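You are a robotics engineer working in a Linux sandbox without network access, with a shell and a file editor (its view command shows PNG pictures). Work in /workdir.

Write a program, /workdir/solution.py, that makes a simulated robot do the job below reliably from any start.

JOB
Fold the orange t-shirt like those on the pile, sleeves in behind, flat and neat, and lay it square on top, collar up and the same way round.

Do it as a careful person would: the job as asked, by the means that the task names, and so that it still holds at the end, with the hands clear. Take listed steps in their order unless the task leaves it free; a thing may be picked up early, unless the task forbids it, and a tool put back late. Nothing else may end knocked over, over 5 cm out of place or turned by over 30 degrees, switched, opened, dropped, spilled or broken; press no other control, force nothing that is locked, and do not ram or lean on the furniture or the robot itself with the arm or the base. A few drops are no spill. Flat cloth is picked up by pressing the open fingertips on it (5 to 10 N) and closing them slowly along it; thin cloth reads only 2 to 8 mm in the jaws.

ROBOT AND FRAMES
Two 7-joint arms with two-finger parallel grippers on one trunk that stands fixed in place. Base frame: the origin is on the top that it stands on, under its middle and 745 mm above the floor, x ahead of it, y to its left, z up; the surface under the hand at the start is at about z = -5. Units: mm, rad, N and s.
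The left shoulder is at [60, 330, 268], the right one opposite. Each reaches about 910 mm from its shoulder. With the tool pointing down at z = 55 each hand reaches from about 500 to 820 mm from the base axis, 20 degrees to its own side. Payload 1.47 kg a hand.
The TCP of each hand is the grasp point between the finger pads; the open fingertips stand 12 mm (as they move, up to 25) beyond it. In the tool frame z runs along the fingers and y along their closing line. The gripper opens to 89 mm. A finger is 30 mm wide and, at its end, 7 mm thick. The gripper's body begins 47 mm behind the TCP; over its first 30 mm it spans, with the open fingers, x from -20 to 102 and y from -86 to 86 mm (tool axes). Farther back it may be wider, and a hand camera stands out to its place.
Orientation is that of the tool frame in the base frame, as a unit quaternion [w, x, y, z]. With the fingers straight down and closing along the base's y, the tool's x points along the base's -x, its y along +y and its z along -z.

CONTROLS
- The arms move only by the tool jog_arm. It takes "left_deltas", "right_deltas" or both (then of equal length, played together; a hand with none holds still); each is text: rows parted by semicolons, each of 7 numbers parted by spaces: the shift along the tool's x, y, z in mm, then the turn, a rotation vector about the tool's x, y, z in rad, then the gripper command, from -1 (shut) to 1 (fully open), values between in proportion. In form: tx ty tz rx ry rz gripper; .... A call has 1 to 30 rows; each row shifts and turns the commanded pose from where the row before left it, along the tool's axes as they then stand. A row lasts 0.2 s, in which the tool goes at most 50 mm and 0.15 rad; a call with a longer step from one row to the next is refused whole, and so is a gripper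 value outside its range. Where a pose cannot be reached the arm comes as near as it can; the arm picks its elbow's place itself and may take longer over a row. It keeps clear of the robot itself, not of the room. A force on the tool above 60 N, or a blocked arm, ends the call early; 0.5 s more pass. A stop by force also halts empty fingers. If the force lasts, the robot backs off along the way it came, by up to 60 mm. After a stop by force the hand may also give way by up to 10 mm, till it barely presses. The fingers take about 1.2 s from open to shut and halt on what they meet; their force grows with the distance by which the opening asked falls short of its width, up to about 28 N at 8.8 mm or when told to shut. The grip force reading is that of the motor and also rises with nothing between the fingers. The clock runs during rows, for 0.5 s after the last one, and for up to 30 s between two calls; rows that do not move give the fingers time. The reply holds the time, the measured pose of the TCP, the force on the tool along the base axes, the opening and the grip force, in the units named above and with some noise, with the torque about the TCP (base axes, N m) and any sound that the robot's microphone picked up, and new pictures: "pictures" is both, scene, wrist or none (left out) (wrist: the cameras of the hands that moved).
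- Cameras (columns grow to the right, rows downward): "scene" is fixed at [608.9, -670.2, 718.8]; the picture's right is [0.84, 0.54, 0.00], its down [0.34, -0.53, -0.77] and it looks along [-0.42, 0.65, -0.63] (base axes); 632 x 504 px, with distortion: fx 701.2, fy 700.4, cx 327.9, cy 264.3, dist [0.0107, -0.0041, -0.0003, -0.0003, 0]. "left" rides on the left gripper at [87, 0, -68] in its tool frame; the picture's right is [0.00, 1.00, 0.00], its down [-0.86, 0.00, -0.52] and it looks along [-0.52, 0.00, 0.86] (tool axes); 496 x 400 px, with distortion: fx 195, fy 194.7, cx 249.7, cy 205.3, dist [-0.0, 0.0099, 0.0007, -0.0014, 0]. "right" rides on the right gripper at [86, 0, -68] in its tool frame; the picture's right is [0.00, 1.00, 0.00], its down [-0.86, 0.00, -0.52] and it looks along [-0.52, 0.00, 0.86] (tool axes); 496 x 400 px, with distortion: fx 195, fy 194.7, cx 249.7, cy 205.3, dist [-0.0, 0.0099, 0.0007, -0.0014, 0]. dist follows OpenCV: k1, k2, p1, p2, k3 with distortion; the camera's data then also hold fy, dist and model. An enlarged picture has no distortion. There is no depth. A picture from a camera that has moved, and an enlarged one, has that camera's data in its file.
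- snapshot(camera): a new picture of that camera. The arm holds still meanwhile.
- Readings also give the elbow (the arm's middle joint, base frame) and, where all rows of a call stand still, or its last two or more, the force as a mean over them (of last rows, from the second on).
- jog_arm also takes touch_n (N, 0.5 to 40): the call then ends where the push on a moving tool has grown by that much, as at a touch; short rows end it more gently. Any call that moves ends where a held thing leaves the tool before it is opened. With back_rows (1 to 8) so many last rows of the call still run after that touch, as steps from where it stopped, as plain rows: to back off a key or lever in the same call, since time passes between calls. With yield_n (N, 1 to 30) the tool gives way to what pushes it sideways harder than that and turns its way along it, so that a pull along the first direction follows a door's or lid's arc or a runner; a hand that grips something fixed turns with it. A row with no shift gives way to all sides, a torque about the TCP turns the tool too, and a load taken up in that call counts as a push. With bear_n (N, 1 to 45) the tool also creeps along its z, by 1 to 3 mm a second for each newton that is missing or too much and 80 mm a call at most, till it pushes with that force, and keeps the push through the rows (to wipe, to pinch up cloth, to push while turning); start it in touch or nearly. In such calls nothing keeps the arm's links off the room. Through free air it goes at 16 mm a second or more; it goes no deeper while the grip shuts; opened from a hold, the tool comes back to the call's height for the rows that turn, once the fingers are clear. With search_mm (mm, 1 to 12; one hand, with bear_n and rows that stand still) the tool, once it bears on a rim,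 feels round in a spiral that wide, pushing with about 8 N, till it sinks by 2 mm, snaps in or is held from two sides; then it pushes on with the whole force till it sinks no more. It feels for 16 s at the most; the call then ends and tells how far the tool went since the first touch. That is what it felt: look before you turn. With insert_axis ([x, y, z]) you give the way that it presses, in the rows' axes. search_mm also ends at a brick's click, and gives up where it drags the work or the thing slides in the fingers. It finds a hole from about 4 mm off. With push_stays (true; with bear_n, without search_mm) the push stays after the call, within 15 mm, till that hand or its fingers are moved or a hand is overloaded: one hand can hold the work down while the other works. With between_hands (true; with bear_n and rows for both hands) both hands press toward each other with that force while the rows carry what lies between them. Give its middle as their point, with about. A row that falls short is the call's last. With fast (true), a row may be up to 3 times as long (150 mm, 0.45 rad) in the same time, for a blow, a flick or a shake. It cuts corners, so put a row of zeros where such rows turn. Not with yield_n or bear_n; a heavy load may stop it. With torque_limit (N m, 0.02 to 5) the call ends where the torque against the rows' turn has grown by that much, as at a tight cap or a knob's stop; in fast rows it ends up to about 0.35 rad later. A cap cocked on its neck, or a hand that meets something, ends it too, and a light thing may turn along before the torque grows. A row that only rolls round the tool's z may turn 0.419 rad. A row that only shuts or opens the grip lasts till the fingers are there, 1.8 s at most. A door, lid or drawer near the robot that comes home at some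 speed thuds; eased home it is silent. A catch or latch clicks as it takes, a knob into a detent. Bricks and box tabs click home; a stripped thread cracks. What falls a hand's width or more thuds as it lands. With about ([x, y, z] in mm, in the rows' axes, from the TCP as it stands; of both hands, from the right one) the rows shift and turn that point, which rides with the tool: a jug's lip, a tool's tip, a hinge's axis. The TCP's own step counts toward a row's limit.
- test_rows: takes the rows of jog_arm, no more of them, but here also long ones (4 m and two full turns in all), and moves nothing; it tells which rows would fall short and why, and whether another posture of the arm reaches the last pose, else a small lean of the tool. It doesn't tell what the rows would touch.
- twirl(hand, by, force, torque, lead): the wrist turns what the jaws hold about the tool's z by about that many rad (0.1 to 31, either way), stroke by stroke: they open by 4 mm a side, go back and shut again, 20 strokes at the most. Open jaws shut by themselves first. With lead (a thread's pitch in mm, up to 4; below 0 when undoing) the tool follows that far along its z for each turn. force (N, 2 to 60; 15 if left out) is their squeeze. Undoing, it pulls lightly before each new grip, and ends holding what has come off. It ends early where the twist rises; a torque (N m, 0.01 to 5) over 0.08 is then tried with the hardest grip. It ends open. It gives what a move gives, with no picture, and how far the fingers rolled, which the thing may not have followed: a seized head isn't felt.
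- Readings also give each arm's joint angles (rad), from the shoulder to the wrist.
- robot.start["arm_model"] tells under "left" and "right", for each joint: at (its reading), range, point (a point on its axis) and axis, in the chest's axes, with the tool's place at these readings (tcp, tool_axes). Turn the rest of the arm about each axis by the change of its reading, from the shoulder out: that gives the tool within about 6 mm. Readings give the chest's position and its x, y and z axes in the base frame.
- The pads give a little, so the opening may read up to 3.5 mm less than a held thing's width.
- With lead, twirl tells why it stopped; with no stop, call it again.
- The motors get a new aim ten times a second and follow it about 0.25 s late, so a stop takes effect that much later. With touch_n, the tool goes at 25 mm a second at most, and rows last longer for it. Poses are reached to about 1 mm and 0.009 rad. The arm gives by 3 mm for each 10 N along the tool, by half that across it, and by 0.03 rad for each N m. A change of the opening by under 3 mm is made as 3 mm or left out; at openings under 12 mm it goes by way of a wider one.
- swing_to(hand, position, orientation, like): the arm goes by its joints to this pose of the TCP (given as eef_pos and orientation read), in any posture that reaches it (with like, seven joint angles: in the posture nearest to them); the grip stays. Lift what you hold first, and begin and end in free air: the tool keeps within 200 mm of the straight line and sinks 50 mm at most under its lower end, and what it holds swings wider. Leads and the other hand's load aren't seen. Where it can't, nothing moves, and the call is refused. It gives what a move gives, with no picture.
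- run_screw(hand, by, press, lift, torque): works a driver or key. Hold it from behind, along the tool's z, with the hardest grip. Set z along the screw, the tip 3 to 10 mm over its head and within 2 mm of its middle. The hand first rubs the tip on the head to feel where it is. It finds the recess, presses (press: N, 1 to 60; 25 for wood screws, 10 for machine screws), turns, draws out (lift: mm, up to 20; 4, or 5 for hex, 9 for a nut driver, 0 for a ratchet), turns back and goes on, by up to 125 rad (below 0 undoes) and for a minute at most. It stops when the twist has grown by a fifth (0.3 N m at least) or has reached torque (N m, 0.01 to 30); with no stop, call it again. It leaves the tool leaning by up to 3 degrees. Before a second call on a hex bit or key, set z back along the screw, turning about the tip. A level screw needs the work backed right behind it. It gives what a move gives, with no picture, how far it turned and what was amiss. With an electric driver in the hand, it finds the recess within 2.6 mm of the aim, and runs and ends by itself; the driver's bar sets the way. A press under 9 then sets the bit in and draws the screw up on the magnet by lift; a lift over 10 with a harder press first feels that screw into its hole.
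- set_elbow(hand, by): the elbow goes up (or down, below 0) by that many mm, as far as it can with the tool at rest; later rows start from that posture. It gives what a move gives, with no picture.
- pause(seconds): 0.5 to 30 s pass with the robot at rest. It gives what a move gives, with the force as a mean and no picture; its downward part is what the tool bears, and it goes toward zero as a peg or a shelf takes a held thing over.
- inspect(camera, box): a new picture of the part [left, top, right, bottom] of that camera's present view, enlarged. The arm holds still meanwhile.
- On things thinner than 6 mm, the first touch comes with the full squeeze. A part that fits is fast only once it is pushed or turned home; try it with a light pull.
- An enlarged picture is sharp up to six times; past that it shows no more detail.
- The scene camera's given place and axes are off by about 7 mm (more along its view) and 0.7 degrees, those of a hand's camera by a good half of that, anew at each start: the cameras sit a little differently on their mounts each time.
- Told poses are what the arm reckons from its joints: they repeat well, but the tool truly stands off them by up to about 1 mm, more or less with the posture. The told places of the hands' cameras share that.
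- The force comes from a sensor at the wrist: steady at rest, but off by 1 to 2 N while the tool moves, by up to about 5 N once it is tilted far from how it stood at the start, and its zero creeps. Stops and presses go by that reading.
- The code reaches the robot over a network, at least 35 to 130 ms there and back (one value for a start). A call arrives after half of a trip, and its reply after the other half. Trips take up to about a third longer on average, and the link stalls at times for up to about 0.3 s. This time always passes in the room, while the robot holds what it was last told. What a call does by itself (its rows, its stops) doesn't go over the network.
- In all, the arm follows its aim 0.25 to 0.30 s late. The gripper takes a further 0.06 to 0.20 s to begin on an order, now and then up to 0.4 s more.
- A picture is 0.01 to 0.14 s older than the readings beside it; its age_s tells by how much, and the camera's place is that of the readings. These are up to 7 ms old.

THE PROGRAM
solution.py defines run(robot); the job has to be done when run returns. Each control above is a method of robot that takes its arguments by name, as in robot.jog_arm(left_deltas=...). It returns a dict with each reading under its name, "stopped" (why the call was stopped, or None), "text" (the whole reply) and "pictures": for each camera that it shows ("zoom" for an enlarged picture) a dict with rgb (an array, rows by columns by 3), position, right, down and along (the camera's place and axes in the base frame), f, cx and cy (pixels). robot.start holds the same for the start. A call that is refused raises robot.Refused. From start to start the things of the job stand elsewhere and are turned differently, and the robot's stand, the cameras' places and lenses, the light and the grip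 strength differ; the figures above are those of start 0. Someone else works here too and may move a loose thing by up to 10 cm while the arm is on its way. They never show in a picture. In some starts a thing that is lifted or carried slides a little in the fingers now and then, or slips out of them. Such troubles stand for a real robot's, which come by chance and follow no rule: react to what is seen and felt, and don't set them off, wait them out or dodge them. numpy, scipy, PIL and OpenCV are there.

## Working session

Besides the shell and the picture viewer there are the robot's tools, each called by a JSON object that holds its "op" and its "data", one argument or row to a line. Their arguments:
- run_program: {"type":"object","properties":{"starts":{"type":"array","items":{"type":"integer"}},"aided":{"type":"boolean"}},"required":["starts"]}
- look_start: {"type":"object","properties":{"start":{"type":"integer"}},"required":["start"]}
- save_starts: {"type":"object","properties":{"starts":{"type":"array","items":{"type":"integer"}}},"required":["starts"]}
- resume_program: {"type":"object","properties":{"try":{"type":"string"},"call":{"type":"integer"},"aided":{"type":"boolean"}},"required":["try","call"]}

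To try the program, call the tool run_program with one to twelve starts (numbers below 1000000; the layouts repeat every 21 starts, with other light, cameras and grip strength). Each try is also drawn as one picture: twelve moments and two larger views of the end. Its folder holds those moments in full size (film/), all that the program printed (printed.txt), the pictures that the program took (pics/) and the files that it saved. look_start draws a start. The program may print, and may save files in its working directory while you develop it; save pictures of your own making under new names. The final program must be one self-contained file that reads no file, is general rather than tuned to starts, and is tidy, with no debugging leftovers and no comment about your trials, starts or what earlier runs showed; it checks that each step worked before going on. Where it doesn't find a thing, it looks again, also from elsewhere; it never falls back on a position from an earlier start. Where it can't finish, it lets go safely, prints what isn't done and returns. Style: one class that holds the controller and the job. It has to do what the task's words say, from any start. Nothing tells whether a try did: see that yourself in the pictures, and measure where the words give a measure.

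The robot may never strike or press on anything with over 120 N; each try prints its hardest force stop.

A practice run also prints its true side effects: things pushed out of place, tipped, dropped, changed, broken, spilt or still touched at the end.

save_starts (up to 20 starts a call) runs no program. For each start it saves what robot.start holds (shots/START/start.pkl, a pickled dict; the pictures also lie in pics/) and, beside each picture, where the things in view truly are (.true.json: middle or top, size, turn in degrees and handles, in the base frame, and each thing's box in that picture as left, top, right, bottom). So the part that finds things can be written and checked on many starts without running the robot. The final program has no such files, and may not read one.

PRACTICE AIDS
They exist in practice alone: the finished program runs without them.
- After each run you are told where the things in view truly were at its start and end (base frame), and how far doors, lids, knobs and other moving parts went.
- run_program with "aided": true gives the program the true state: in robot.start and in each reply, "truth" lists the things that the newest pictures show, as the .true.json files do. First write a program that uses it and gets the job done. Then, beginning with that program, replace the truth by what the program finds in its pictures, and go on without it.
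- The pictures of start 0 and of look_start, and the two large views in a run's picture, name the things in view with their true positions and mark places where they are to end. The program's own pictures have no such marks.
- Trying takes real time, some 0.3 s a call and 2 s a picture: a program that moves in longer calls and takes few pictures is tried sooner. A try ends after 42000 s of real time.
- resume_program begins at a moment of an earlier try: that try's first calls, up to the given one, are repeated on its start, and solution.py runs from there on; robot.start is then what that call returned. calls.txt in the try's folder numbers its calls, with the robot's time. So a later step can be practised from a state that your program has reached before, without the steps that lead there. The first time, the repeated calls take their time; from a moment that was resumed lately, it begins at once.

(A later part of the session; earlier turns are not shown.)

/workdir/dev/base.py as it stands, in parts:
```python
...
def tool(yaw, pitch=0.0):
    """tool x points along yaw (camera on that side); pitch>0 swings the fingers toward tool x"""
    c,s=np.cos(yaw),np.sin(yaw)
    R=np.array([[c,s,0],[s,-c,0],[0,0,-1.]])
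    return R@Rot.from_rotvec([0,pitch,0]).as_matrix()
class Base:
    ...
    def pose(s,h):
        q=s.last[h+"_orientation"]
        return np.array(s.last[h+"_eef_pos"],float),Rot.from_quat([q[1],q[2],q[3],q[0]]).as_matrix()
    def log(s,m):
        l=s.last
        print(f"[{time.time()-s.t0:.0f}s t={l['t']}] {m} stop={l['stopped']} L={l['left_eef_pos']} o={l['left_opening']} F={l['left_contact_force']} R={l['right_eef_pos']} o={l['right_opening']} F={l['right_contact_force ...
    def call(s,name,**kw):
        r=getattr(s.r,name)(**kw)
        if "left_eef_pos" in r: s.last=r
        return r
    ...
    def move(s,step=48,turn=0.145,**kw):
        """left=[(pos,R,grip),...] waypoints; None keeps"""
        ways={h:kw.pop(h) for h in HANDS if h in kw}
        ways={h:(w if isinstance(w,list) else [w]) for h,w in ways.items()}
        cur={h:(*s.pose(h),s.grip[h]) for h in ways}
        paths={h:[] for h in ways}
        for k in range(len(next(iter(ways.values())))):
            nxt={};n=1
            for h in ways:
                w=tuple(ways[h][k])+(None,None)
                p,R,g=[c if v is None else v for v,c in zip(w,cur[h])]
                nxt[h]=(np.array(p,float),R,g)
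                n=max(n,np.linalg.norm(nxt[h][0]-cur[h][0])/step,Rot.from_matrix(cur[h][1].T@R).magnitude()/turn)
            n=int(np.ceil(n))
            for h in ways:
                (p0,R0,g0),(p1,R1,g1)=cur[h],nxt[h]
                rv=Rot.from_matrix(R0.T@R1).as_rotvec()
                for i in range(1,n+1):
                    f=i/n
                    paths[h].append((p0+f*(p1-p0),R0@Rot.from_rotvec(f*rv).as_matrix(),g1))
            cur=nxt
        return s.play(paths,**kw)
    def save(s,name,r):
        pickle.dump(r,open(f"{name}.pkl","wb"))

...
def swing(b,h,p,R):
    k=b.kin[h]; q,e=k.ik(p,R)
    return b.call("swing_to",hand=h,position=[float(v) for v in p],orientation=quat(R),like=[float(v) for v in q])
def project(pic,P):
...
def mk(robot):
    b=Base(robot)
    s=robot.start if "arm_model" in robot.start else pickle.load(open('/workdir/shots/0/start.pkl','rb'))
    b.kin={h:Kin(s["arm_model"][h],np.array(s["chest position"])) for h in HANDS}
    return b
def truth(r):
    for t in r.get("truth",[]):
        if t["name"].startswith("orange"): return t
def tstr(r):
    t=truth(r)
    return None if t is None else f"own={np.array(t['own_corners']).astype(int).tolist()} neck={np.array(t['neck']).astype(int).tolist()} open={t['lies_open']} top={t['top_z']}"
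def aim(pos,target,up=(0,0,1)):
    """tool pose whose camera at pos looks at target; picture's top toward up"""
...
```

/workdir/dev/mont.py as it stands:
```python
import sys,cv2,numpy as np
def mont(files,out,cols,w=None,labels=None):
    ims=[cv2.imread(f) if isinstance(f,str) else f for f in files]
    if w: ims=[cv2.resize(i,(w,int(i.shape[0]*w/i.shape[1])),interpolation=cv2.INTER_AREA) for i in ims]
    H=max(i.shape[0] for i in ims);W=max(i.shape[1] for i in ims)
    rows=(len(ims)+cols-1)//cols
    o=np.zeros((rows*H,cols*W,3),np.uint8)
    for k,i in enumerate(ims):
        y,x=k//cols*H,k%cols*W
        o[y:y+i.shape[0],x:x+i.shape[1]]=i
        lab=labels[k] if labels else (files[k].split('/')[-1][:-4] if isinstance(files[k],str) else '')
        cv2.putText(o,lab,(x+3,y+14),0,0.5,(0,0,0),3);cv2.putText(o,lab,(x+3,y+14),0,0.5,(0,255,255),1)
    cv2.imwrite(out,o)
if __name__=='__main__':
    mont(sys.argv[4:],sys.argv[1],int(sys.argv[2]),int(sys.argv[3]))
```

{"op": "run_program", "data": {
  "starts": [4],
  "aided": true
}}

```text
start 4: the program ran to its end; ended at 30 s after 10 calls; force stops 0; side effects: wh tee is still touched; picture: runs/006_start4/film.png
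truly, at the start (base frame, mm): orange t-shirt middle [266.0, -110.0, 18.0], its own corners (two of the hem, then the upper outer ends) [[285.0, -113.0, -7.0], [241.0, -63.0, -7.0], [212.0, -32.0, -3.0], [345.0, -170.0, -7.0]], the middle of its top edge [244.0, 3.0, -6.0], 24% lying open; folded blue t-shirt middle [256.0, -481.0, 23.0], turned -92.0 degrees; folded green t-shirt middle [267.0, -477.0, 2.0], turned -95.0 degrees
truly, at the end (base frame, mm): orange t-shirt middle [432.0, -14.0, 664.0], its own corners (two of the hem, then the upper outer ends) [[438.0, -6.0, 687.0], [469.0, 4.0, 626.0], [437.0, 24.0, 602.0], [488.0, 4.0, 688.0]], the middle of its top edge [437.0, 79.0, 619.0], 9% lying open
```

```bash
cd /workdir; cat runs/006_start4/log.txt; ls runs/006_start4/pics | grep png | tr '\n' ' '
```

```text
[6s t=8.3] over  L=330 260 450 o=88.7 F=[-0.1, 0.0, 0.2] R=266 -110 200 o=88.7 F=[0.0, 0.3, 0.1] 
[7s t=9.5] over  L=330 260 450 o=88.7 F=[0.0, 0.2, 0.2] R=266 -109 80 o=88.7 F=[0.3, 0.7, 0.2] 
[50s t=12.8] touch stopped in row 2 (right hand): the force on the tool changed by as much as was asked; the commanded pose now lies on the row's line, as far along as the tool got L=330 260 450 o=88.7 F=[0.0, 0.1, 0.3] R=266 -108 22 o=89.3 F=[-0.2, 0.0, 3.6] 
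[128s t=16.1] shut  L=330 260 450 o=88.7 F=[0.0, 0.1, 0.2] R=270 -104 30 o=22.3 F=[-1.2, 2.2, 20.4] 
[186s t=18.7] lift own=[[400, -60, 433], [361, -62, 375], [331, -32, 383], [449, -81, 390]] neck=[370, -6, 354] open=0.16 top=490.0  L=330 260 450 o=88.7 F=[0.0, 0.1, 0.3] R=378 -58 468 o=19.3 F=[-0.2, 0.3, -0.9] 
[242s t=21.3] lift2 own=[[438, -6, 687], [469, 3, 626], [437, 24, 602], [489, 4, 689]] neck=[438, 78, 619] open=0.09 top=745.0  L=330 260 450 o=88.7 F=[-0.1, 0.2, 0.2] R=400 -30 681 o=18.4 F=[0.2, 0.5, -0.5] 
[289s t=23.9] pause  L=330 260 450 o=88.7 F=[-0.1, 0.1, 0.3] R=400 -30 681 o=18.4 F=[0.2, 0.3, -0.9] 
[353s t=27.6] look own=[[438, -6, 687], [469, 4, 626], [437, 24, 602], [488, 4, 688]] neck=[438, 79, 619] open=0.09 top=745.0  L=400 300 351 o=88.7 F=[-0.2, 0.1, -0.2] R=400 -30 681 o=18.4 F=[-0.1, 0.1, -0.6] 
[392s t=30.0] look own=[[438, -6, 687], [469, 4, 626], [437, 24, 602], [488, 4, 688]] neck=[438, 79, 619] open=0.09 top=745.0  L=401 301 350 o=88.7 F=[0.1, 0.0, -0.1] R=400 -30 681 o=18.4 F=[0.2, 0.0, -0.8] 
000_left.png 000_right.png 000_scene.png 005_right.png 006_right.png 008_right.png 008_scene.png 009_right.png 009_scene.png 011_left.png 011_scene.png 012_left.png 012_scene.png 
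```

View /workdir/runs/006_start4/film.png

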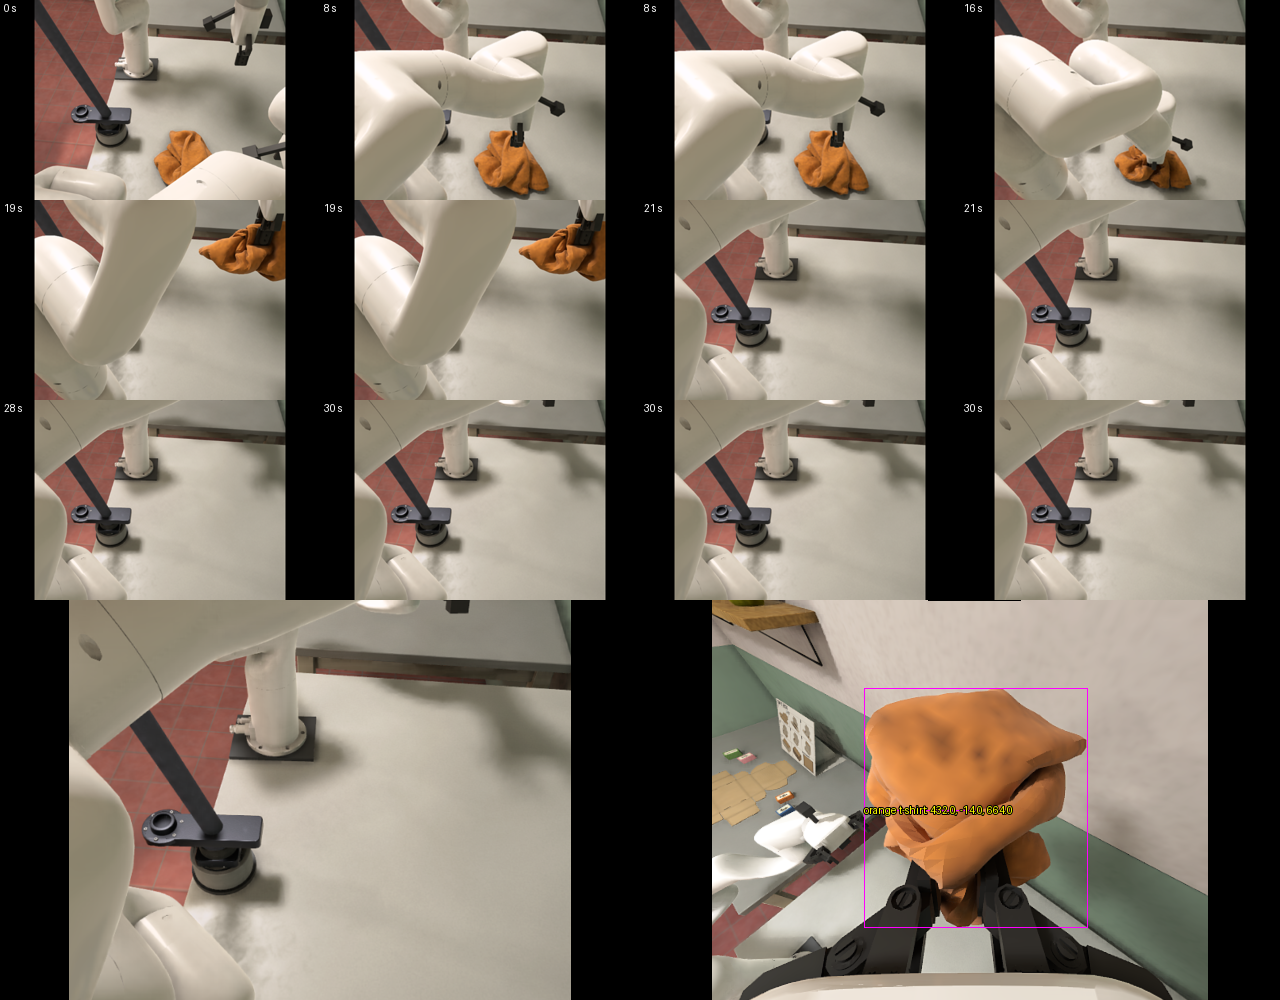

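```bash
cd /workdir; cat > solution.py <<'E'
import sys,os
sys.path.insert(0,'/workdir/dev')
from base import *
def run(robot):
    b=mk(robot); n=int(os.getcwd().split("start")[-1]); t00=time.time()
    t=truth(robot.start); c=np.array(t["centre"]); z0=t["own_corners"][3][2]-2
    swing(b,"left",[330,260,450],tool(0,0.35))
    swing(b,"right",[c[0]-20,c[1],230],tool(0,0.45)); b.log("over")
    pic=b.call("snapshot",camera="right")["pictures"]["right"]
    u,v=project(pic,c); b.call("inspect",camera="right",box=[int(u-110),int(max(0,v-90)),int(u+110),int(v+90)])
    k={0:2,4:None,9:3,16:0}[n]
    if k is None:
        g=c.copy(); g[2]=t["top_z"]-12; yaw=0
    else:
        g=np.array(t["corners"][k]); d=(c-g)[:2]; d/=np.linalg.norm(d); g[:2]+=d*18; g[2]=z0+8
        yaw=(np.arctan2(d[1],d[0])+np.pi/2)%np.pi-np.pi/2
    r=b.move(right=[([g[0],g[1],130],tool(yaw),0.0),([g[0],g[1],g[2]+35],)]); b.log("over")
    r=b.move(right=([g[0],g[1],g[2]],),touch_n=5); b.log("touch")
    r=b.move(right=(None,None,-1),pictures="wrist"); b.log("shut")
    r=b.move(right=[([380,-80,400],),([400,-60,720],tool(0.4,1.3))],left=[([330,300,450],tool(-0.8,0.6)),aim([400,380,480],[400,-60,380])],pictures="both"); b.log("lift "+str(tstr(r)))
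    r=b.move(right=[([400,-60,600],),([400,-60,720],)]*2,step=140,fast=True); b.log("shake "+str(tstr(r)))
    r=b.call("snapshot",camera="left");b.log("look "+str(tstr(r)))
    r=b.call("inspect",camera="left",box=[130,20,370,290])
    print(t00,time.time())
E
```

```text
(no output)
```

{"op": "run_program", "data": {
  "starts": [0,4,9,16],
  "aided": true
}}

```text
start 0: the program ran to its end; ended at 18 s after 11 calls; force stops 0; side effects: wh tee is still touched; picture: runs/007_start0/film.png
truly, at the start (base frame, mm): orange t-shirt middle [255.0, -180.0, 21.0], its own corners (two of the hem, then the upper outer ends) [[271.0, -169.0, -3.0], [204.0, -164.0, -3.0], [162.0, -161.0, 1.0], [353.0, -169.0, -4.0]], the middle of its top edge [161.0, -114.0, -3.0], 24% lying open; folded blue t-shirt middle [241.0, -515.0, 27.0], turned -67.0 degrees; folded green t-shirt middle [249.0, -501.0, 5.0], turned -70.0 degrees
truly, at the end (base frame, mm): orange t-shirt middle [398.0, -62.0, 478.0], its own corners (two of the hem, then the upper outer ends) [[413.0, -1.0, 421.0], [452.0, -160.0, 281.0], [343.0, -80.0, 270.0], [419.0, -53.0, 698.0]], the middle of its top edge [378.0, -2.0, 494.0], 14% lying open
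1799039447.8761678 1799039617.286326

start 4: the program ran to its end; ended at 21 s after 11 calls; force stops 0; side effects: wh tee is still touched; picture: runs/007_start4/film.png
truly, at the start (base frame, mm): orange t-shirt middle [266.0, -110.0, 18.0], its own corners (two of the hem, then the upper outer ends) [[285.0, -113.0, -7.0], [241.0, -63.0, -7.0], [212.0, -32.0, -3.0], [345.0, -170.0, -7.0]], the middle of its top edge [244.0, 3.0, -6.0], 24% lying open; folded blue t-shirt middle [256.0, -481.0, 23.0], turned -92.0 degrees; folded green t-shirt middle [267.0, -477.0, 2.0], turned -95.0 degrees
truly, at the end (base frame, mm): orange t-shirt middle [437.0, -52.0, 632.0], its own corners (two of the hem, then the upper outer ends) [[459.0, -85.0, 481.0], [472.0, -35.0, 472.0], [372.0, -70.0, 578.0], [454.0, -104.0, 572.0]], the middle of its top edge [410.0, 7.0, 610.0], 10% lying open
1799039447.2764266 1799039661.6137385

start 9: the program ran to its end; ended at 23 s after 11 calls; force stops 0; side effects: wh tee is still touched; picture: runs/007_start9/film.png
truly, at the start (base frame, mm): orange t-shirt middle [240.0, -14.0, 24.0], its own corners (two of the hem, then the upper outer ends) [[258.0, -7.0, 0.0], [195.0, 14.0, 0.0], [154.0, 26.0, 4.0], [339.0, -25.0, 0.0]], the middle of its top edge [164.0, 72.0, 0.0], 24% lying open; folded blue t-shirt middle [277.0, -471.0, 30.0], turned -102.0 degrees; folded green t-shirt middle [287.0, -474.0, 9.0], turned -105.0 degrees
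truly, at the end (base frame, mm): orange t-shirt middle [445.0, -58.0, 591.0], its own corners (two of the hem, then the upper outer ends) [[483.0, -63.0, 407.0], [425.0, -71.0, 382.0], [445.0, -30.0, 514.0], [466.0, -10.0, 569.0]], the middle of its top edge [439.0, -33.0, 676.0], 10% lying open
1799039446.8773854 1799039682.3815825

start 16: the program ran to its end; ended at 21 s after 11 calls; force stops 0; side effects: wh tee is still touched; picture: runs/007_start16/film.png
truly, at the start (base frame, mm): orange t-shirt middle [177.0, -138.0, 20.0], its own corners (two of the hem, then the upper outer ends) [[194.0, -145.0, -5.0], [162.0, -86.0, -4.0], [141.0, -50.0, 0.0], [241.0, -213.0, -5.0]], the middle of its top edge [180.0, -23.0, -4.0], 24% lying open; folded blue t-shirt middle [62.0, -570.0, 25.0], turned -103.0 degrees; folded green t-shirt middle [72.0, -572.0, 4.0], turned -106.0 degrees
truly, at the end (base frame, mm): orange t-shirt middle [439.0, -47.0, 518.0], its own corners (two of the hem, then the upper outer ends) [[442.0, 36.0, 596.0], [398.0, -17.0, 676.0], [432.0, -1.0, 393.0], [411.0, -115.0, 327.0]], the middle of its top edge [440.0, 16.0, 366.0], 11% lying open
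1799039447.8238373 1799039640.9214733
```

```bash
cd /workdir; for s in 0 4 9 16; do cut -c1-60,170-400 runs/007_start$s/log.txt | head -0; awk '{print substr($0,1,24)}' runs/007_start$s/log.txt | tr '\n' '|'; grep shut runs/007_start$s/log.txt | cut -d R -f2; done; python3 dev/mont.py dev/m.png 4 496 $(for s in 0 4 9 16; do ls runs/007_start$s/pics/*zoom.png | head -1; done) $(for s in 0 4 9 16; do ls runs/007_start$s/pics/*zoom.png | tail -1; done)
```

```text
[5s t=6.7] over  L=330 2|[11s t=8.8] over  L=330 |[30s t=10.3] touch stopp|[62s t=12.3] shut  L=330|[144s t=16.7] lift own=[|[166s t=18.1] shake own=|[168s t=18.1] look own=[|=370 -156 24 o=4.3 F=[-0.5, -0.8, 6.3] 
[6s t=8.9] over  L=330 2|[12s t=10.6] over  L=330|[43s t=12.7] touch  L=33|[107s t=15.3] shut  L=33|[183s t=19.7] lift own=[|[211s t=21.1] shake own=|[212s t=21.1] look own=[|=266 -109 52 o=4.9 F=[0.0, 0.0, 0.9] 
[6s t=7.7] over  L=330 2|[14s t=10.8] over  L=330|[41s t=12.4] touch stopp|[85s t=14.5] shut  L=330|[183s t=19.9] lift own=[|[230s t=22.4] shake own=|[233s t=22.4] look own=[|=201 75 30 o=6.8 F=[-0.1, 0.4, 4.7] 
[6s t=7.5] over  L=330 2|[13s t=9.6] over  L=330 |[33s t=11.1] touch stopp|[82s t=13.9] shut  L=330|[155s t=18.8] lift own=[|[190s t=21.0] shake own=|[191s t=21.0] look own=[|=83 -104 24 o=4.7 F=[0.9, -0.3, 5.7] 
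```

View /workdir/dev/m.png

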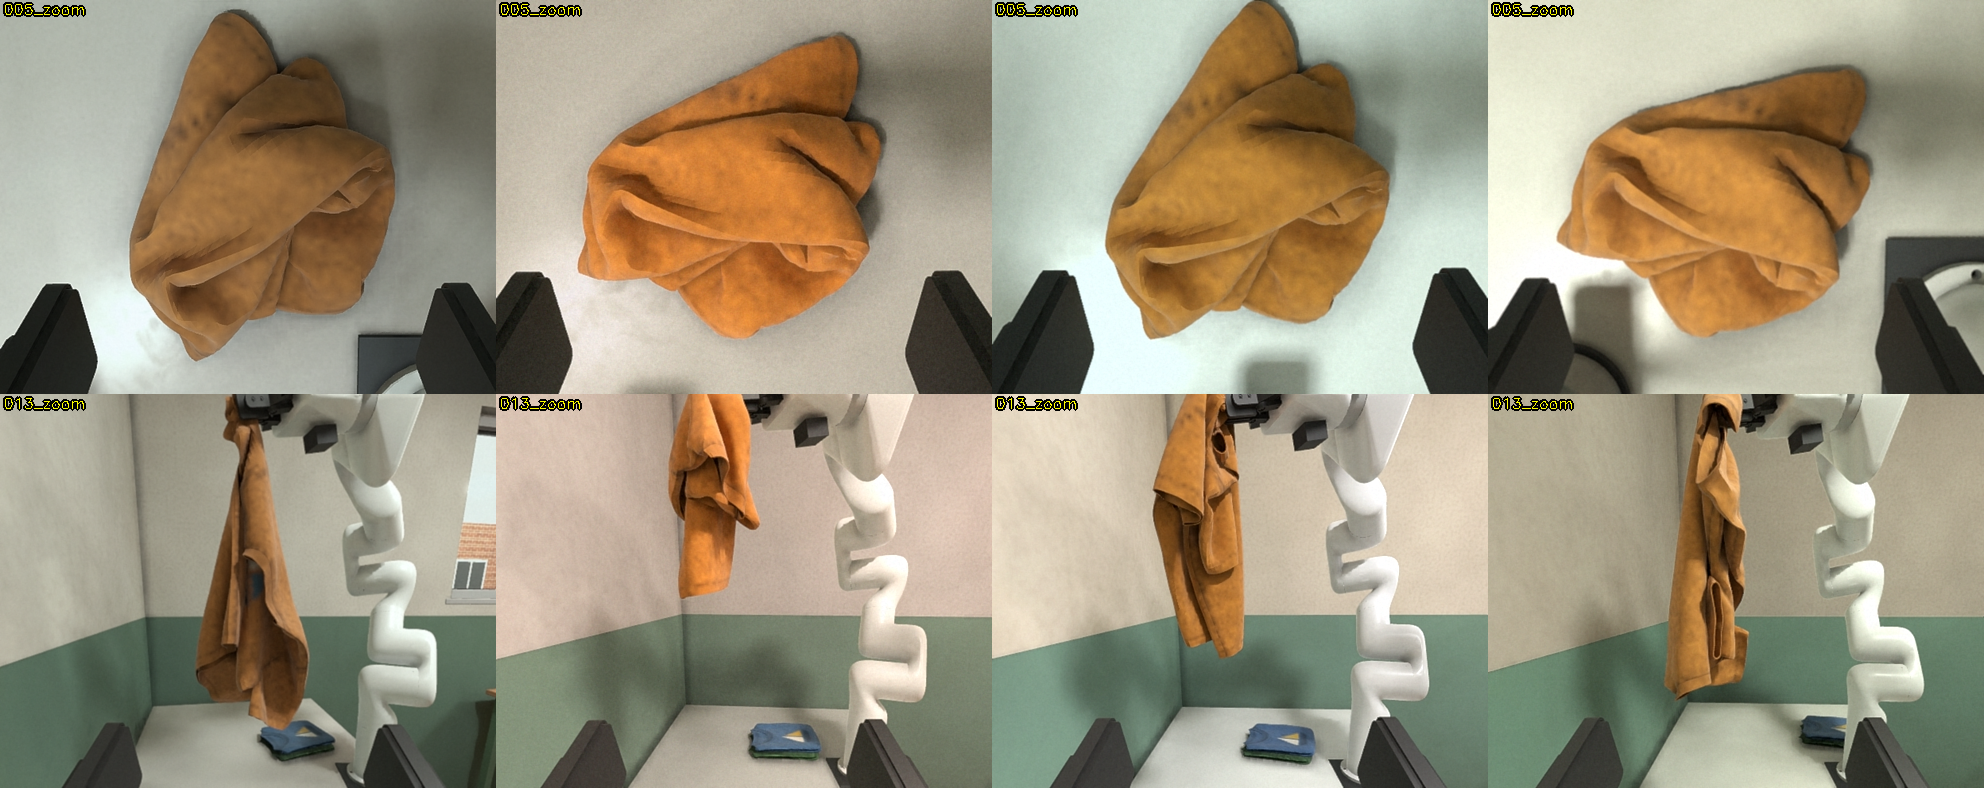

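```bash
cd /workdir; cat >> dev/base.py <<'E'
def gv(mm): return mm/44.5-1
def wrap(a,c=0.0,p=np.pi): return (a-c+p/2)%p-p/2+c
def pinch(b,z0,spots,op=44,force=6,high=110,tag="pinch"):
    """spots: hand->(xy,yaw)"""
    b.move(**{h:[([*p,z0+high],tool(y),gv(op)),([*p,z0+38],)] for h,(p,y) in spots.items()})
    b.move(**{h:[(None,None,gv(op))]*3+[(None,None,-1)] for h in spots},bear_n=force); b.log(tag)
def top(b,h,c,z0,name,half=330,H=560):
    p,R=aim([c[0],c[1],H],[c[0]-90,c[1],0],up=(1,0,0))
    o="left" if h=="right" else "right"
    sg=1 if h=="left" else -1
    b.move(**{h:(p,R,1),o:([330,-sg*420,330],tool(0),1)})
    pic=b.call("snapshot",camera=h)
    uv=project(pic["pictures"][h],[[c[0]+i*half*.85,c[1]+j*half,z0] for i in(-1,1) for j in(-1,1)])
    box=np.r_[np.maximum(uv.min(0),0),np.minimum(uv.max(0),[495,399])].astype(int).tolist()
    r=b.call("inspect",camera=h,box=box); r["z0"]=z0;r["wide"]=pic; b.save(name,r)
    b.log(name+" "+str(tstr(pic)))
    return r
E
cat > solution.py <<'E'
import sys,os
sys.path.insert(0,'/workdir/dev')
from base import *
def run(robot):
    b=mk(robot); n=int(os.getcwd().split("start")[-1])
    k=[0,4,9,16,21,25,30,37,42,46,51,58].index(n); mode=k//4
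    t=truth(robot.start); c=np.array(t["centre"]); z0=t["own_corners"][3][2]-2
    g=np.array(t["corners"][2]); d=(c-g)[:2]; d/=np.linalg.norm(d); g[:2]+=d*18
    yaw=wrap(np.arctan2(d[1],d[0]))
    swing(b,"left",[380,300,350],tool(-0.6,0.3))
    swing(b,"right",[g[0],g[1],130],tool(yaw))
    pinch(b,z0,{"right":(g[:2],yaw)})
    if mode==0:
        r=b.move(right=[([g[0],g[1],200],),([400,-40,500],),([400,-20,640],tool(0.8,0.9))],left=[(),(),([300,260,220],tool(-1.1,1.4),1)])
        r=b.call("snapshot",camera="left"); b.log("hang "+str(tstr(r)))
        p=np.array(truth(r)["own_corners"][2])+[0,0,8]
        R=tool(-1.1,1.4)
        r=b.move(left=[(p-R[:,2]*120,R,gv(60)),(p-R[:,2]*8,)],pictures="wrist")
        r=b.move(left=(None,None,-1),pictures="wrist"); b.log("second "+str(tstr(r)))
        r=b.move(left=([520,180,450],tool(-1.57,0.5)),right=([520,-180,450],tool(1.57,0.5)),pictures="both"); b.log("spread "+str(tstr(r)))
    else:
        r=b.move(right=[([g[0],g[1],200],),([400,100,480],),([400,200,450],),([400,-40,200],),([400,-240,90],)],left=[(),([400,420,350],),(),(),()]); b.log("laid")
        p,R=aim([420,80,480],[350,50,0],up=(1,0,0))
        r=b.move(left=(p,R,1),pictures="wrist"); b.save("laid",r); b.log("look "+str(tstr(r)))
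        b.call("inspect",camera="left",box=[130,80,400,280])
        own=np.array(truth(r)["own_corners"])
        p=own[2 if mode==1 else 1][:2]; d=b.pose("right")[0][:2]-p; d/=np.linalg.norm(d)
        pinch(b,z0,{"left":(p+d*12,wrap(np.arctan2(d[1],d[0]),-1.0))})
        r=b.move(left=[([*p,150],),([520,180,450],tool(-1.57,0.5))],right=[(),([520,-180,450],tool(1.57,0.5))],pictures="both"); b.log("spread "+str(tstr(r)))
    w=180
    for i in range(8):
        w+=12
        r=b.move(left=([520,w,450],),right=([520,-w,450],)); b.log(f"w{w}")
        if r["right_contact_force"][1]-r["left_contact_force"][1]>3: break
    w-=5
    r=b.move(left=[([600,w,380],),([330,w,70],),([200,w,35],)],right=[([600,-w,380],),([330,-w,70],),([200,-w,35],)],pictures="both"); b.log("down "+str(tstr(r)))
    r=b.move(left=[(None,None,0),([200,w+30,150],)],right=[(None,None,0),([200,-w-30,150],)])
    top(b,"left",[380,0],z0,"flat")
E
```

```text
(no output)
```

{"op": "run_program", "data": {
  "starts": [0,4,9,16,21,25,30,37,42,46,51,58],
  "aided": true
}}

```text
start 0: the program crashed; ended at 11 s after 4 calls; force stops 0; side effects: wh tee is still touched; picture: runs/008_start0/film.png
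truly, at the start (base frame, mm): orange t-shirt middle [255.0, -180.0, 21.0], its own corners (two of the hem, then the upper outer ends) [[271.0, -169.0, -3.0], [204.0, -164.0, -3.0], [162.0, -161.0, 1.0], [353.0, -169.0, -4.0]], the middle of its top edge [161.0, -114.0, -3.0], 24% lying open; folded blue t-shirt middle [241.0, -515.0, 27.0], turned -67.0 degrees; folded green t-shirt middle [249.0, -501.0, 5.0], turned -70.0 degrees
truly, at the end (base frame, mm): orange t-shirt middle [256.0, -180.0, 21.0], its own corners (two of the hem, then the upper outer ends) [[271.0, -169.0, -3.0], [204.0, -164.0, -3.0], [163.0, -161.0, 1.0], [353.0, -158.0, -4.0]], the middle of its top edge [164.0, -113.0, -3.0], 23% lying open; folded green t-shirt middle [249.0, -501.0, 5.0], turned -70.0 degrees; folded blue t-shirt middle [241.0, -515.0, 27.0], turned -67.0 degrees
Traceback (most recent call last):
  File "solution.py", line 14, in run
    r=b.move(right=[([g[0],g[1],200],),([400,-40,500],),([400,-20,640],tool(0.8,0.9))],left=[(),(),([300,260,220],tool(-1.1,1.4),1)])
  File "/workdir/dev/base.py", line 50, in move
    p,R,g=[c if v is None else v for v,c in zip(w,cur[h])]
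    ^^^^^
ValueError: not enough values to unpack (expected 3, got 2)

start 4: the program crashed; ended at 12 s after 4 calls; force stops 0; side effects: wh tee is still touched; picture: runs/008_start4/film.png
truly, at the start (base frame, mm): orange t-shirt middle [266.0, -110.0, 18.0], its own corners (two of the hem, then the upper outer ends) [[285.0, -113.0, -7.0], [241.0, -63.0, -7.0], [212.0, -32.0, -3.0], [345.0, -170.0, -7.0]], the middle of its top edge [244.0, 3.0, -6.0], 24% lying open; folded blue t-shirt middle [256.0, -481.0, 23.0], turned -92.0 degrees; folded green t-shirt middle [267.0, -477.0, 2.0], turned -95.0 degrees
truly, at the end (base frame, mm): orange t-shirt middle [267.0, -110.0, 17.0], its own corners (two of the hem, then the upper outer ends) [[285.0, -113.0, -7.0], [241.0, -63.0, -7.0], [213.0, -32.0, -2.0], [349.0, -159.0, -7.0]], the middle of its top edge [246.0, 2.0, -6.0], 23% lying open
Traceback (most recent call last):
  File "solution.py", line 14, in run
    r=b.move(right=[([g[0],g[1],200],),([400,-40,500],),([400,-20,640],tool(0.8,0.9))],left=[(),(),([300,260,220],tool(-1.1,1.4),1)])
  File "/workdir/dev/base.py", line 50, in move
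    p,R,g=[c if v is None else v for v,c in zip(w,cur[h])]
    ^^^^^
ValueError: not enough values to unpack (expected 3, got 2)

start 9: the program crashed; ended at 11 s after 4 calls; force stops 0; side effects: wh tee is still touched; picture: runs/008_start9/film.png
truly, at the start (base frame, mm): orange t-shirt middle [240.0, -14.0, 24.0], its own corners (two of the hem, then the upper outer ends) [[258.0, -7.0, 0.0], [195.0, 14.0, 0.0], [154.0, 26.0, 4.0], [339.0, -25.0, 0.0]], the middle of its top edge [164.0, 72.0, 0.0], 24% lying open; folded blue t-shirt middle [277.0, -471.0, 30.0], turned -102.0 degrees; folded green t-shirt middle [287.0, -474.0, 9.0], turned -105.0 degrees
truly, at the end (base frame, mm): orange t-shirt middle [241.0, -14.0, 24.0], its own corners (two of the hem, then the upper outer ends) [[258.0, -7.0, 0.0], [195.0, 14.0, 0.0], [155.0, 26.0, 4.0], [340.0, -9.0, -1.0]], the middle of its top edge [166.0, 73.0, 0.0], 23% lying open
Traceback (most recent call last):
  File "solution.py", line 14, in run
    r=b.move(right=[([g[0],g[1],200],),([400,-40,500],),([400,-20,640],tool(0.8,0.9))],left=[(),(),([300,260,220],tool(-1.1,1.4),1)])
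  File "/workdir/dev/base.py", line 50, in move
    p,R,g=[c if v is None else v for v,c in zip(w,cur[h])]
    ^^^^^
ValueError: not enough values to unpack (expected 3, got 2)

start 16: the program crashed; ended at 9 s after 4 calls; force stops 0; side effects: wh tee is still touched; picture: runs/008_start16/film.png
truly, at the start (base frame, mm): orange t-shirt middle [177.0, -138.0, 20.0], its own corners (two of the hem, then the upper outer ends) [[194.0, -145.0, -5.0], [162.0, -86.0, -4.0], [141.0, -50.0, 0.0], [241.0, -213.0, -5.0]], the middle of its top edge [180.0, -23.0, -4.0], 24% lying open; folded blue t-shirt middle [62.0, -570.0, 25.0], turned -103.0 degrees; folded green t-shirt middle [72.0, -572.0, 4.0], turned -106.0 degrees
truly, at the end (base frame, mm): orange t-shirt middle [177.0, -139.0, 19.0], its own corners (two of the hem, then the upper outer ends) [[194.0, -145.0, -5.0], [162.0, -87.0, -4.0], [141.0, -50.0, 0.0], [255.0, -200.0, -5.0]], the middle of its top edge [181.0, -24.0, -4.0], 23% lying open; folded green t-shirt middle [72.0, -572.0, 4.0], turned -106.0 degrees; folded blue t-shirt middle [62.0, -570.0, 25.0], turned -103.0 degrees
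Traceback (most recent call last):
  File "solution.py", line 14, in run
    r=b.move(right=[([g[0],g[1],200],),([400,-40,500],),([400,-20,640],tool(0.8,0.9))],left=[(),(),([300,260,220],tool(-1.1,1.4),1)])
  File "/workdir/dev/base.py", line 50, in move
    p,R,g=[c if v is None else v for v,c in zip(w,cur[h])]
    ^^^^^
ValueError: not enough values to unpack (expected 3, got 2)

start 21: the program crashed; ended at 11 s after 4 calls; force stops 0; side effects: wh tee is still touched; picture: runs/008_start21/film.png
truly, at the start (base frame, mm): orange t-shirt middle [255.0, -180.0, 21.0], its own corners (two of the hem, then the upper outer ends) [[271.0, -169.0, -3.0], [204.0, -164.0, -3.0], [162.0, -161.0, 1.0], [353.0, -169.0, -4.0]], the middle of its top edge [161.0, -114.0, -3.0], 24% lying open; folded blue t-shirt middle [241.0, -515.0, 27.0], turned -67.0 degrees; folded green t-shirt middle [249.0, -501.0, 5.0], turned -70.0 degrees
truly, at the end (base frame, mm): orange t-shirt middle [256.0, -180.0, 20.0], its own corners (two of the hem, then the upper outer ends) [[271.0, -169.0, -3.0], [204.0, -164.0, -3.0], [163.0, -161.0, 1.0], [352.0, -151.0, -4.0]], the middle of its top edge [163.0, -113.0, -3.0], 23% lying open; folded green t-shirt middle [249.0, -501.0, 5.0], turned -70.0 degrees; folded blue t-shirt middle [241.0, -515.0, 27.0], turned -67.0 degrees
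Traceback (most recent call last):
  File "solution.py", line 22, in run
    r=b.move(right=[([g[0],g[1],200],),([400,100,480],),([400,200,450],),([400,-40,200],),([400,-240,90],)],left=[(),([400,420,350],),(),(),()]); b.log("laid")
  File "/workdir/dev/base.py", line 50, in move
    p,R,g=[c if v is None else v for v,c in zip(w,cur[h])]
    ^^^^^
ValueError: not enough values to unpack (expected 3, got 2)

start 25: the program crashed; ended at 10 s after 4 calls; force stops 0; side effects: wh tee is still touched; picture: runs/008_start25/film.png
truly, at the start (base frame, mm): orange t-shirt middle [266.0, -110.0, 18.0], its own corners (two of the hem, then the upper outer ends) [[285.0, -113.0, -7.0], [241.0, -63.0, -7.0], [212.0, -32.0, -3.0], [345.0, -170.0, -7.0]], the middle of its top edge [244.0, 3.0, -6.0], 24% lying open; folded blue t-shirt middle [256.0, -481.0, 23.0], turned -92.0 degrees; folded green t-shirt middle [267.0, -477.0, 2.0], turned -95.0 degrees
truly, at the end (base frame, mm): orange t-shirt middle [267.0, -110.0, 17.0], its own corners (two of the hem, then the upper outer ends) [[285.0, -113.0, -7.0], [241.0, -63.0, -7.0], [213.0, -32.0, -2.0], [355.0, -153.0, -7.0]], the middle of its top edge [247.0, 2.0, -6.0], 23% lying open; folded green t-shirt middle [267.0, -477.0, 2.0], turned -95.0 degrees; folded blue t-shirt middle [256.0, -481.0, 23.0], turned -92.0 degrees
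Traceback (most recent call last):
  File "solution.py", line 22, in run
    r=b.move(right=[([g[0],g[1],200],),([400,100,480],),([400,200,450],),([400,-40,200],),([400,-240,90],)],left=[(),([400,420,350],),(),(),()]); b.log("laid")
  File "/workdir/dev/base.py", line 50, in move
    p,R,g=[c if v is None else v for v,c in zip(w,cur[h])]
    ^^^^^
ValueError: not enough values to unpack (expected 3, got 2)

start 30: the program crashed; ended at 11 s after 4 calls; force stops 0; side effects: wh tee is still touched; picture: runs/008_start30/film.png
truly, at the start (base frame, mm): orange t-shirt middle [240.0, -14.0, 24.0], its own corners (two of the hem, then the upper outer ends) [[258.0, -7.0, 0.0], [195.0, 14.0, 0.0], [154.0, 26.0, 4.0], [339.0, -25.0, 0.0]], the middle of its top edge [164.0, 72.0, 0.0], 24% lying open; folded blue t-shirt middle [277.0, -471.0, 30.0], turned -102.0 degrees; folded green t-shirt middle [287.0, -474.0, 9.0], turned -105.0 degrees
truly, at the end (base frame, mm): orange t-shirt middle [241.0, -14.0, 24.0], its own corners (two of the hem, then the upper outer ends) [[258.0, -7.0, 0.0], [195.0, 14.0, 0.0], [155.0, 26.0, 4.0], [337.0, -15.0, -1.0]], the middle of its top edge [167.0, 73.0, 0.0], 23% lying open
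Traceback (most recent call last):
  File "solution.py", line 22, in run
    r=b.move(right=[([g[0],g[1],200],),([400,100,480],),([400,200,450],),([400,-40,200],),([400,-240,90],)],left=[(),([400,420,350],),(),(),()]); b.log("laid")
  File "/workdir/dev/base.py", line 50, in move
    p,R,g=[c if v is None else v for v,c in zip(w,cur[h])]
    ^^^^^
ValueError: not enough values to unpack (expected 3, got 2)

start 37: the program crashed; ended at 10 s after 4 calls; force stops 0; side effects: wh tee is still touched; picture: runs/008_start37/film.png
truly, at the start (base frame, mm): orange t-shirt middle [177.0, -138.0, 20.0], its own corners (two of the hem, then the upper outer ends) [[194.0, -145.0, -5.0], [162.0, -86.0, -4.0], [141.0, -50.0, 0.0], [241.0, -213.0, -5.0]], the middle of its top edge [180.0, -23.0, -4.0], 24% lying open
truly, at the end (base frame, mm): orange t-shirt middle [177.0, -138.0, 19.0], its own corners (two of the hem, then the upper outer ends) [[194.0, -145.0, -5.0], [162.0, -87.0, -4.0], [141.0, -50.0, 0.0], [246.0, -203.0, -5.0]], the middle of its top edge [181.0, -24.0, -4.0], 23% lying open; folded green t-shirt middle [72.0, -572.0, 4.0], turned -106.0 degrees; folded blue t-shirt middle [62.0, -570.0, 25.0], turned -103.0 degrees
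Traceback (most recent call last):
  File "solution.py", line 22, in run
    r=b.move(right=[([g[0],g[1],200],),([400,100,480],),([400,200,450],),([400,-40,200],),([400,-240,90],)],left=[(),([400,420,350],),(),(),()]); b.log("laid")
  File "/workdir/dev/base.py", line 50, in move
    p,R,g=[c if v is None else v for v,c in zip(w,cur[h])]
    ^^^^^
ValueError: not enough values to unpack (expected 3, got 2)

start 42: the program crashed; ended at 11 s after 4 calls; force stops 0; side effects: wh tee is still touched; picture: runs/008_start42/film.png
truly, at the start (base frame, mm): orange t-shirt middle [255.0, -180.0, 21.0], its own corners (two of the hem, then the upper outer ends) [[271.0, -169.0, -3.0], [204.0, -164.0, -3.0], [162.0, -161.0, 1.0], [353.0, -169.0, -4.0]], the middle of its top edge [161.0, -114.0, -3.0], 24% lying open; folded blue t-shirt middle [241.0, -515.0, 27.0], turned -67.0 degrees; folded green t-shirt middle [249.0, -501.0, 5.0], turned -70.0 degrees
truly, at the end (base frame, mm): orange t-shirt middle [256.0, -180.0, 21.0], its own corners (two of the hem, then the upper outer ends) [[271.0, -169.0, -3.0], [204.0, -164.0, -3.0], [163.0, -161.0, 1.0], [354.0, -158.0, -4.0]], the middle of its top edge [163.0, -113.0, -3.0], 23% lying open; folded green t-shirt middle [249.0, -501.0, 5.0], turned -70.0 degrees; folded blue t-shirt middle [241.0, -515.0, 27.0], turned -67.0 degrees
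Traceback (most recent call last):
  File "solution.py", line 22, in run
    r=b.move(right=[([g[0],g[1],200],),([400,100,480],),([400,200,450],),([400,-40,200],),([400,-240,90],)],left=[(),([400,420,350],),(),(),()]); b.log("laid")
  File "/workdir/dev/base.py", line 50, in move
    p,R,g=[c if v is None else v for v,c in zip(w,cur[h])]
    ^^^^^
ValueError: not enough values to unpack (expected 3, got 2)

start 46: the program crashed; ended at 12 s after 4 calls; force stops 0; side effects: wh tee is still touched; picture: runs/008_start46/film.png
truly, at the start (base frame, mm): orange t-shirt middle [266.0, -110.0, 18.0], its own corners (two of the hem, then the upper outer ends) [[285.0, -113.0, -7.0], [241.0, -63.0, -7.0], [212.0, -32.0, -3.0], [345.0, -170.0, -7.0]], the middle of its top edge [244.0, 3.0, -6.0], 24% lying open; folded blue t-shirt middle [256.0, -481.0, 23.0], turned -92.0 degrees; folded green t-shirt middle [267.0, -477.0, 2.0], turned -95.0 degrees
truly, at the end (base frame, mm): orange t-shirt middle [267.0, -110.0, 17.0], its own corners (two of the hem, then the upper outer ends) [[285.0, -113.0, -7.0], [241.0, -63.0, -7.0], [213.0, -32.0, -2.0], [352.0, -161.0, -7.0]], the middle of its top edge [246.0, 2.0, -6.0], 23% lying open; folded green t-shirt middle [267.0, -477.0, 2.0], turned -95.0 degrees; folded blue t-shirt middle [256.0, -481.0, 23.0], turned -92.0 degrees
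Traceback (most recent call last):
  File "solution.py", line 22, in run
    r=b.move(right=[([g[0],g[1],200],),([400,100,480],),([400,200,450],),([400,-40,200],),([400,-240,90],)],left=[(),([400,420,350],),(),(),()]); b.log("laid")
  File "/workdir/dev/base.py", line 50, in move
    p,R,g=[c if v is None else v for v,c in zip(w,cur[h])]
    ^^^^^
ValueError: not enough values to unpack (expected 3, got 2)

start 51: the program crashed; ended at 12 s after 4 calls; force stops 0; side effects: wh tee is still touched; picture: runs/008_start51/film.png
truly, at the start (base frame, mm): orange t-shirt middle [240.0, -14.0, 24.0], its own corners (two of the hem, then the upper outer ends) [[258.0, -7.0, 0.0], [195.0, 14.0, 0.0], [154.0, 26.0, 4.0], [339.0, -25.0, 0.0]], the middle of its top edge [164.0, 72.0, 0.0], 24% lying open; folded blue t-shirt middle [277.0, -471.0, 30.0], turned -102.0 degrees; folded green t-shirt middle [287.0, -474.0, 9.0], turned -105.0 degrees
truly, at the end (base frame, mm): orange t-shirt middle [241.0, -14.0, 24.0], its own corners (two of the hem, then the upper outer ends) [[258.0, -7.0, 0.0], [195.0, 14.0, 0.0], [155.0, 26.0, 4.0], [338.0, -16.0, -1.0]], the middle of its top edge [166.0, 73.0, 0.0], 23% lying open
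Traceback (most recent call last):
  File "solution.py", line 22, in run
    r=b.move(right=[([g[0],g[1],200],),([400,100,480],),([400,200,450],),([400,-40,200],),([400,-240,90],)],left=[(),([400,420,350],),(),(),()]); b.log("laid")
  File "/workdir/dev/base.py", line 50, in move
    p,R,g=[c if v is None else v for v,c in zip(w,cur[h])]
    ^^^^^
ValueError: not enough values to unpack (expected 3, got 2)

start 58: the program crashed; ended at 13 s after 4 calls; force stops 0; side effects: wh tee is still touched; picture: runs/008_start58/film.png
truly, at the start (base frame, mm): orange t-shirt middle [177.0, -138.0, 20.0], its own corners (two of the hem, then the upper outer ends) [[194.0, -145.0, -5.0], [162.0, -86.0, -4.0], [141.0, -50.0, 0.0], [241.0, -213.0, -5.0]], the middle of its top edge [180.0, -23.0, -4.0], 24% lying open; folded blue t-shirt middle [62.0, -570.0, 25.0], turned -103.0 degrees; folded green t-shirt middle [72.0, -572.0, 4.0], turned -106.0 degrees
truly, at the end (base frame, mm): orange t-shirt middle [178.0, -138.0, 19.0], its own corners (two of the hem, then the upper outer ends) [[194.0, -145.0, -5.0], [162.0, -87.0, -4.0], [141.0, -50.0, 0.0], [250.0, -204.0, -5.0]], the middle of its top edge [181.0, -24.0, -4.0], 23% lying open; folded green t-shirt middle [72.0, -572.0, 4.0], turned -106.0 degrees; folded blue t-shirt middle [62.0, -570.0, 25.0], turned -103.0 degrees
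Traceback (most recent call last):
  File "solution.py", line 22, in run
    r=b.move(right=[([g[0],g[1],200],),([400,100,480],),([400,200,450],),([400,-40,200],),([400,-240,90],)],left=[(),([400,420,350],),(),(),()]); b.log("laid")
  File "/workdir/dev/base.py", line 50, in move
    p,R,g=[c if v is None else v for v,c in zip(w,cur[h])]
    ^^^^^
ValueError: not enough values to unpack (expected 3, got 2)
```

```bash
cd /workdir; sed -i 's/w=tuple(ways\[h\]\[k\])+(None,None)/w=tuple(ways[h][k])+(None,None,None)/' dev/base.py
cat > dev/mock.py <<'E'
"""dry run: kinematic stand-in that returns canned pictures"""
import sys,os,pickle,json,copy,runpy,numpy as np
from scipy.spatial.transform import Rotation as Rot
class Mock:
    class Refused(Exception): pass
    def __init__(s,n):
        s.start=pickle.load(open(f'/workdir/shots/{n%21}/start.pkl','rb'))
        s.start['truth']=json.load(open(f'/workdir/shots/{n%21}/pics/000_scene.true.json'))['things']
        s.st=copy.deepcopy(s.start)
    def R(s,h): q=s.st[h+'_orientation'];return Rot.from_quat([*q[1:],q[0]]).as_matrix()
    def set(s,h,p,R):
        q=Rot.from_matrix(R).as_quat();s.st[h+'_orientation']=[q[3],*q[:3]];s.st[h+'_eef_pos']=list(map(float,p))
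        pic=s.st['pictures'][h];pic['position']=p+R@[87,0,-68];pic['right']=R[:,1];pic['down']=R@[-.857,0,-.515];pic['along']=R@[-.515,0,.857]
    def out(s): return copy.deepcopy(s.st)
    def jog_arm(s,**k):
        for h in('left','right'):
            if h+'_deltas' in k:
                p,R=np.array(s.st[h+'_eef_pos']),s.R(h);rows=k[h+'_deltas'].split(';');assert len(rows)<=30
                for r in rows:
                    v=np.array(r.split(),float);m=3 if k.get('fast') else 1
                    assert np.linalg.norm(v[:3])<=50*m and abs(v[6])<=1,v
                    assert np.linalg.norm(v[3:6])<=.15*m or (np.abs(v[[0,1,2,3,4]]).max()==0 and abs(v[5])<.419),v
                    p=p+R@v[:3];R=R@Rot.from_rotvec(v[3:6]).as_matrix()
                s.set(h,p,R);s.st[h+'_opening']=max(4.5,(v[6]+1)*44.5)
        s.st['t']=round(s.st['t']+.5+.2*len(rows),1);return s.out()
    def swing_to(s,hand,position,orientation,like=None):
        s.set(hand,np.array(position),Rot.from_quat([*orientation[1:],orientation[0]]).as_matrix());return s.out()
    def snapshot(s,camera): return s.out()
    def pause(s,seconds): return s.out()
    def inspect(s,camera,box): o=s.out();o['pictures']['zoom']=o['pictures'][camera];return o
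if __name__=='__main__':
    for n in sys.argv[1:]:
        os.makedirs(f'/tmp/mock/start{n}',exist_ok=True);os.chdir(f'/tmp/mock/start{n}')
        m=Mock(int(n));runpy.run_path('/workdir/solution.py')['run'](m);print(n,'ok',m.st['t'])
E
python3 dev/mock.py 0 21 42
```

```text
0 ok 27.1
21 ok 31.6
42 ok 31.4
```

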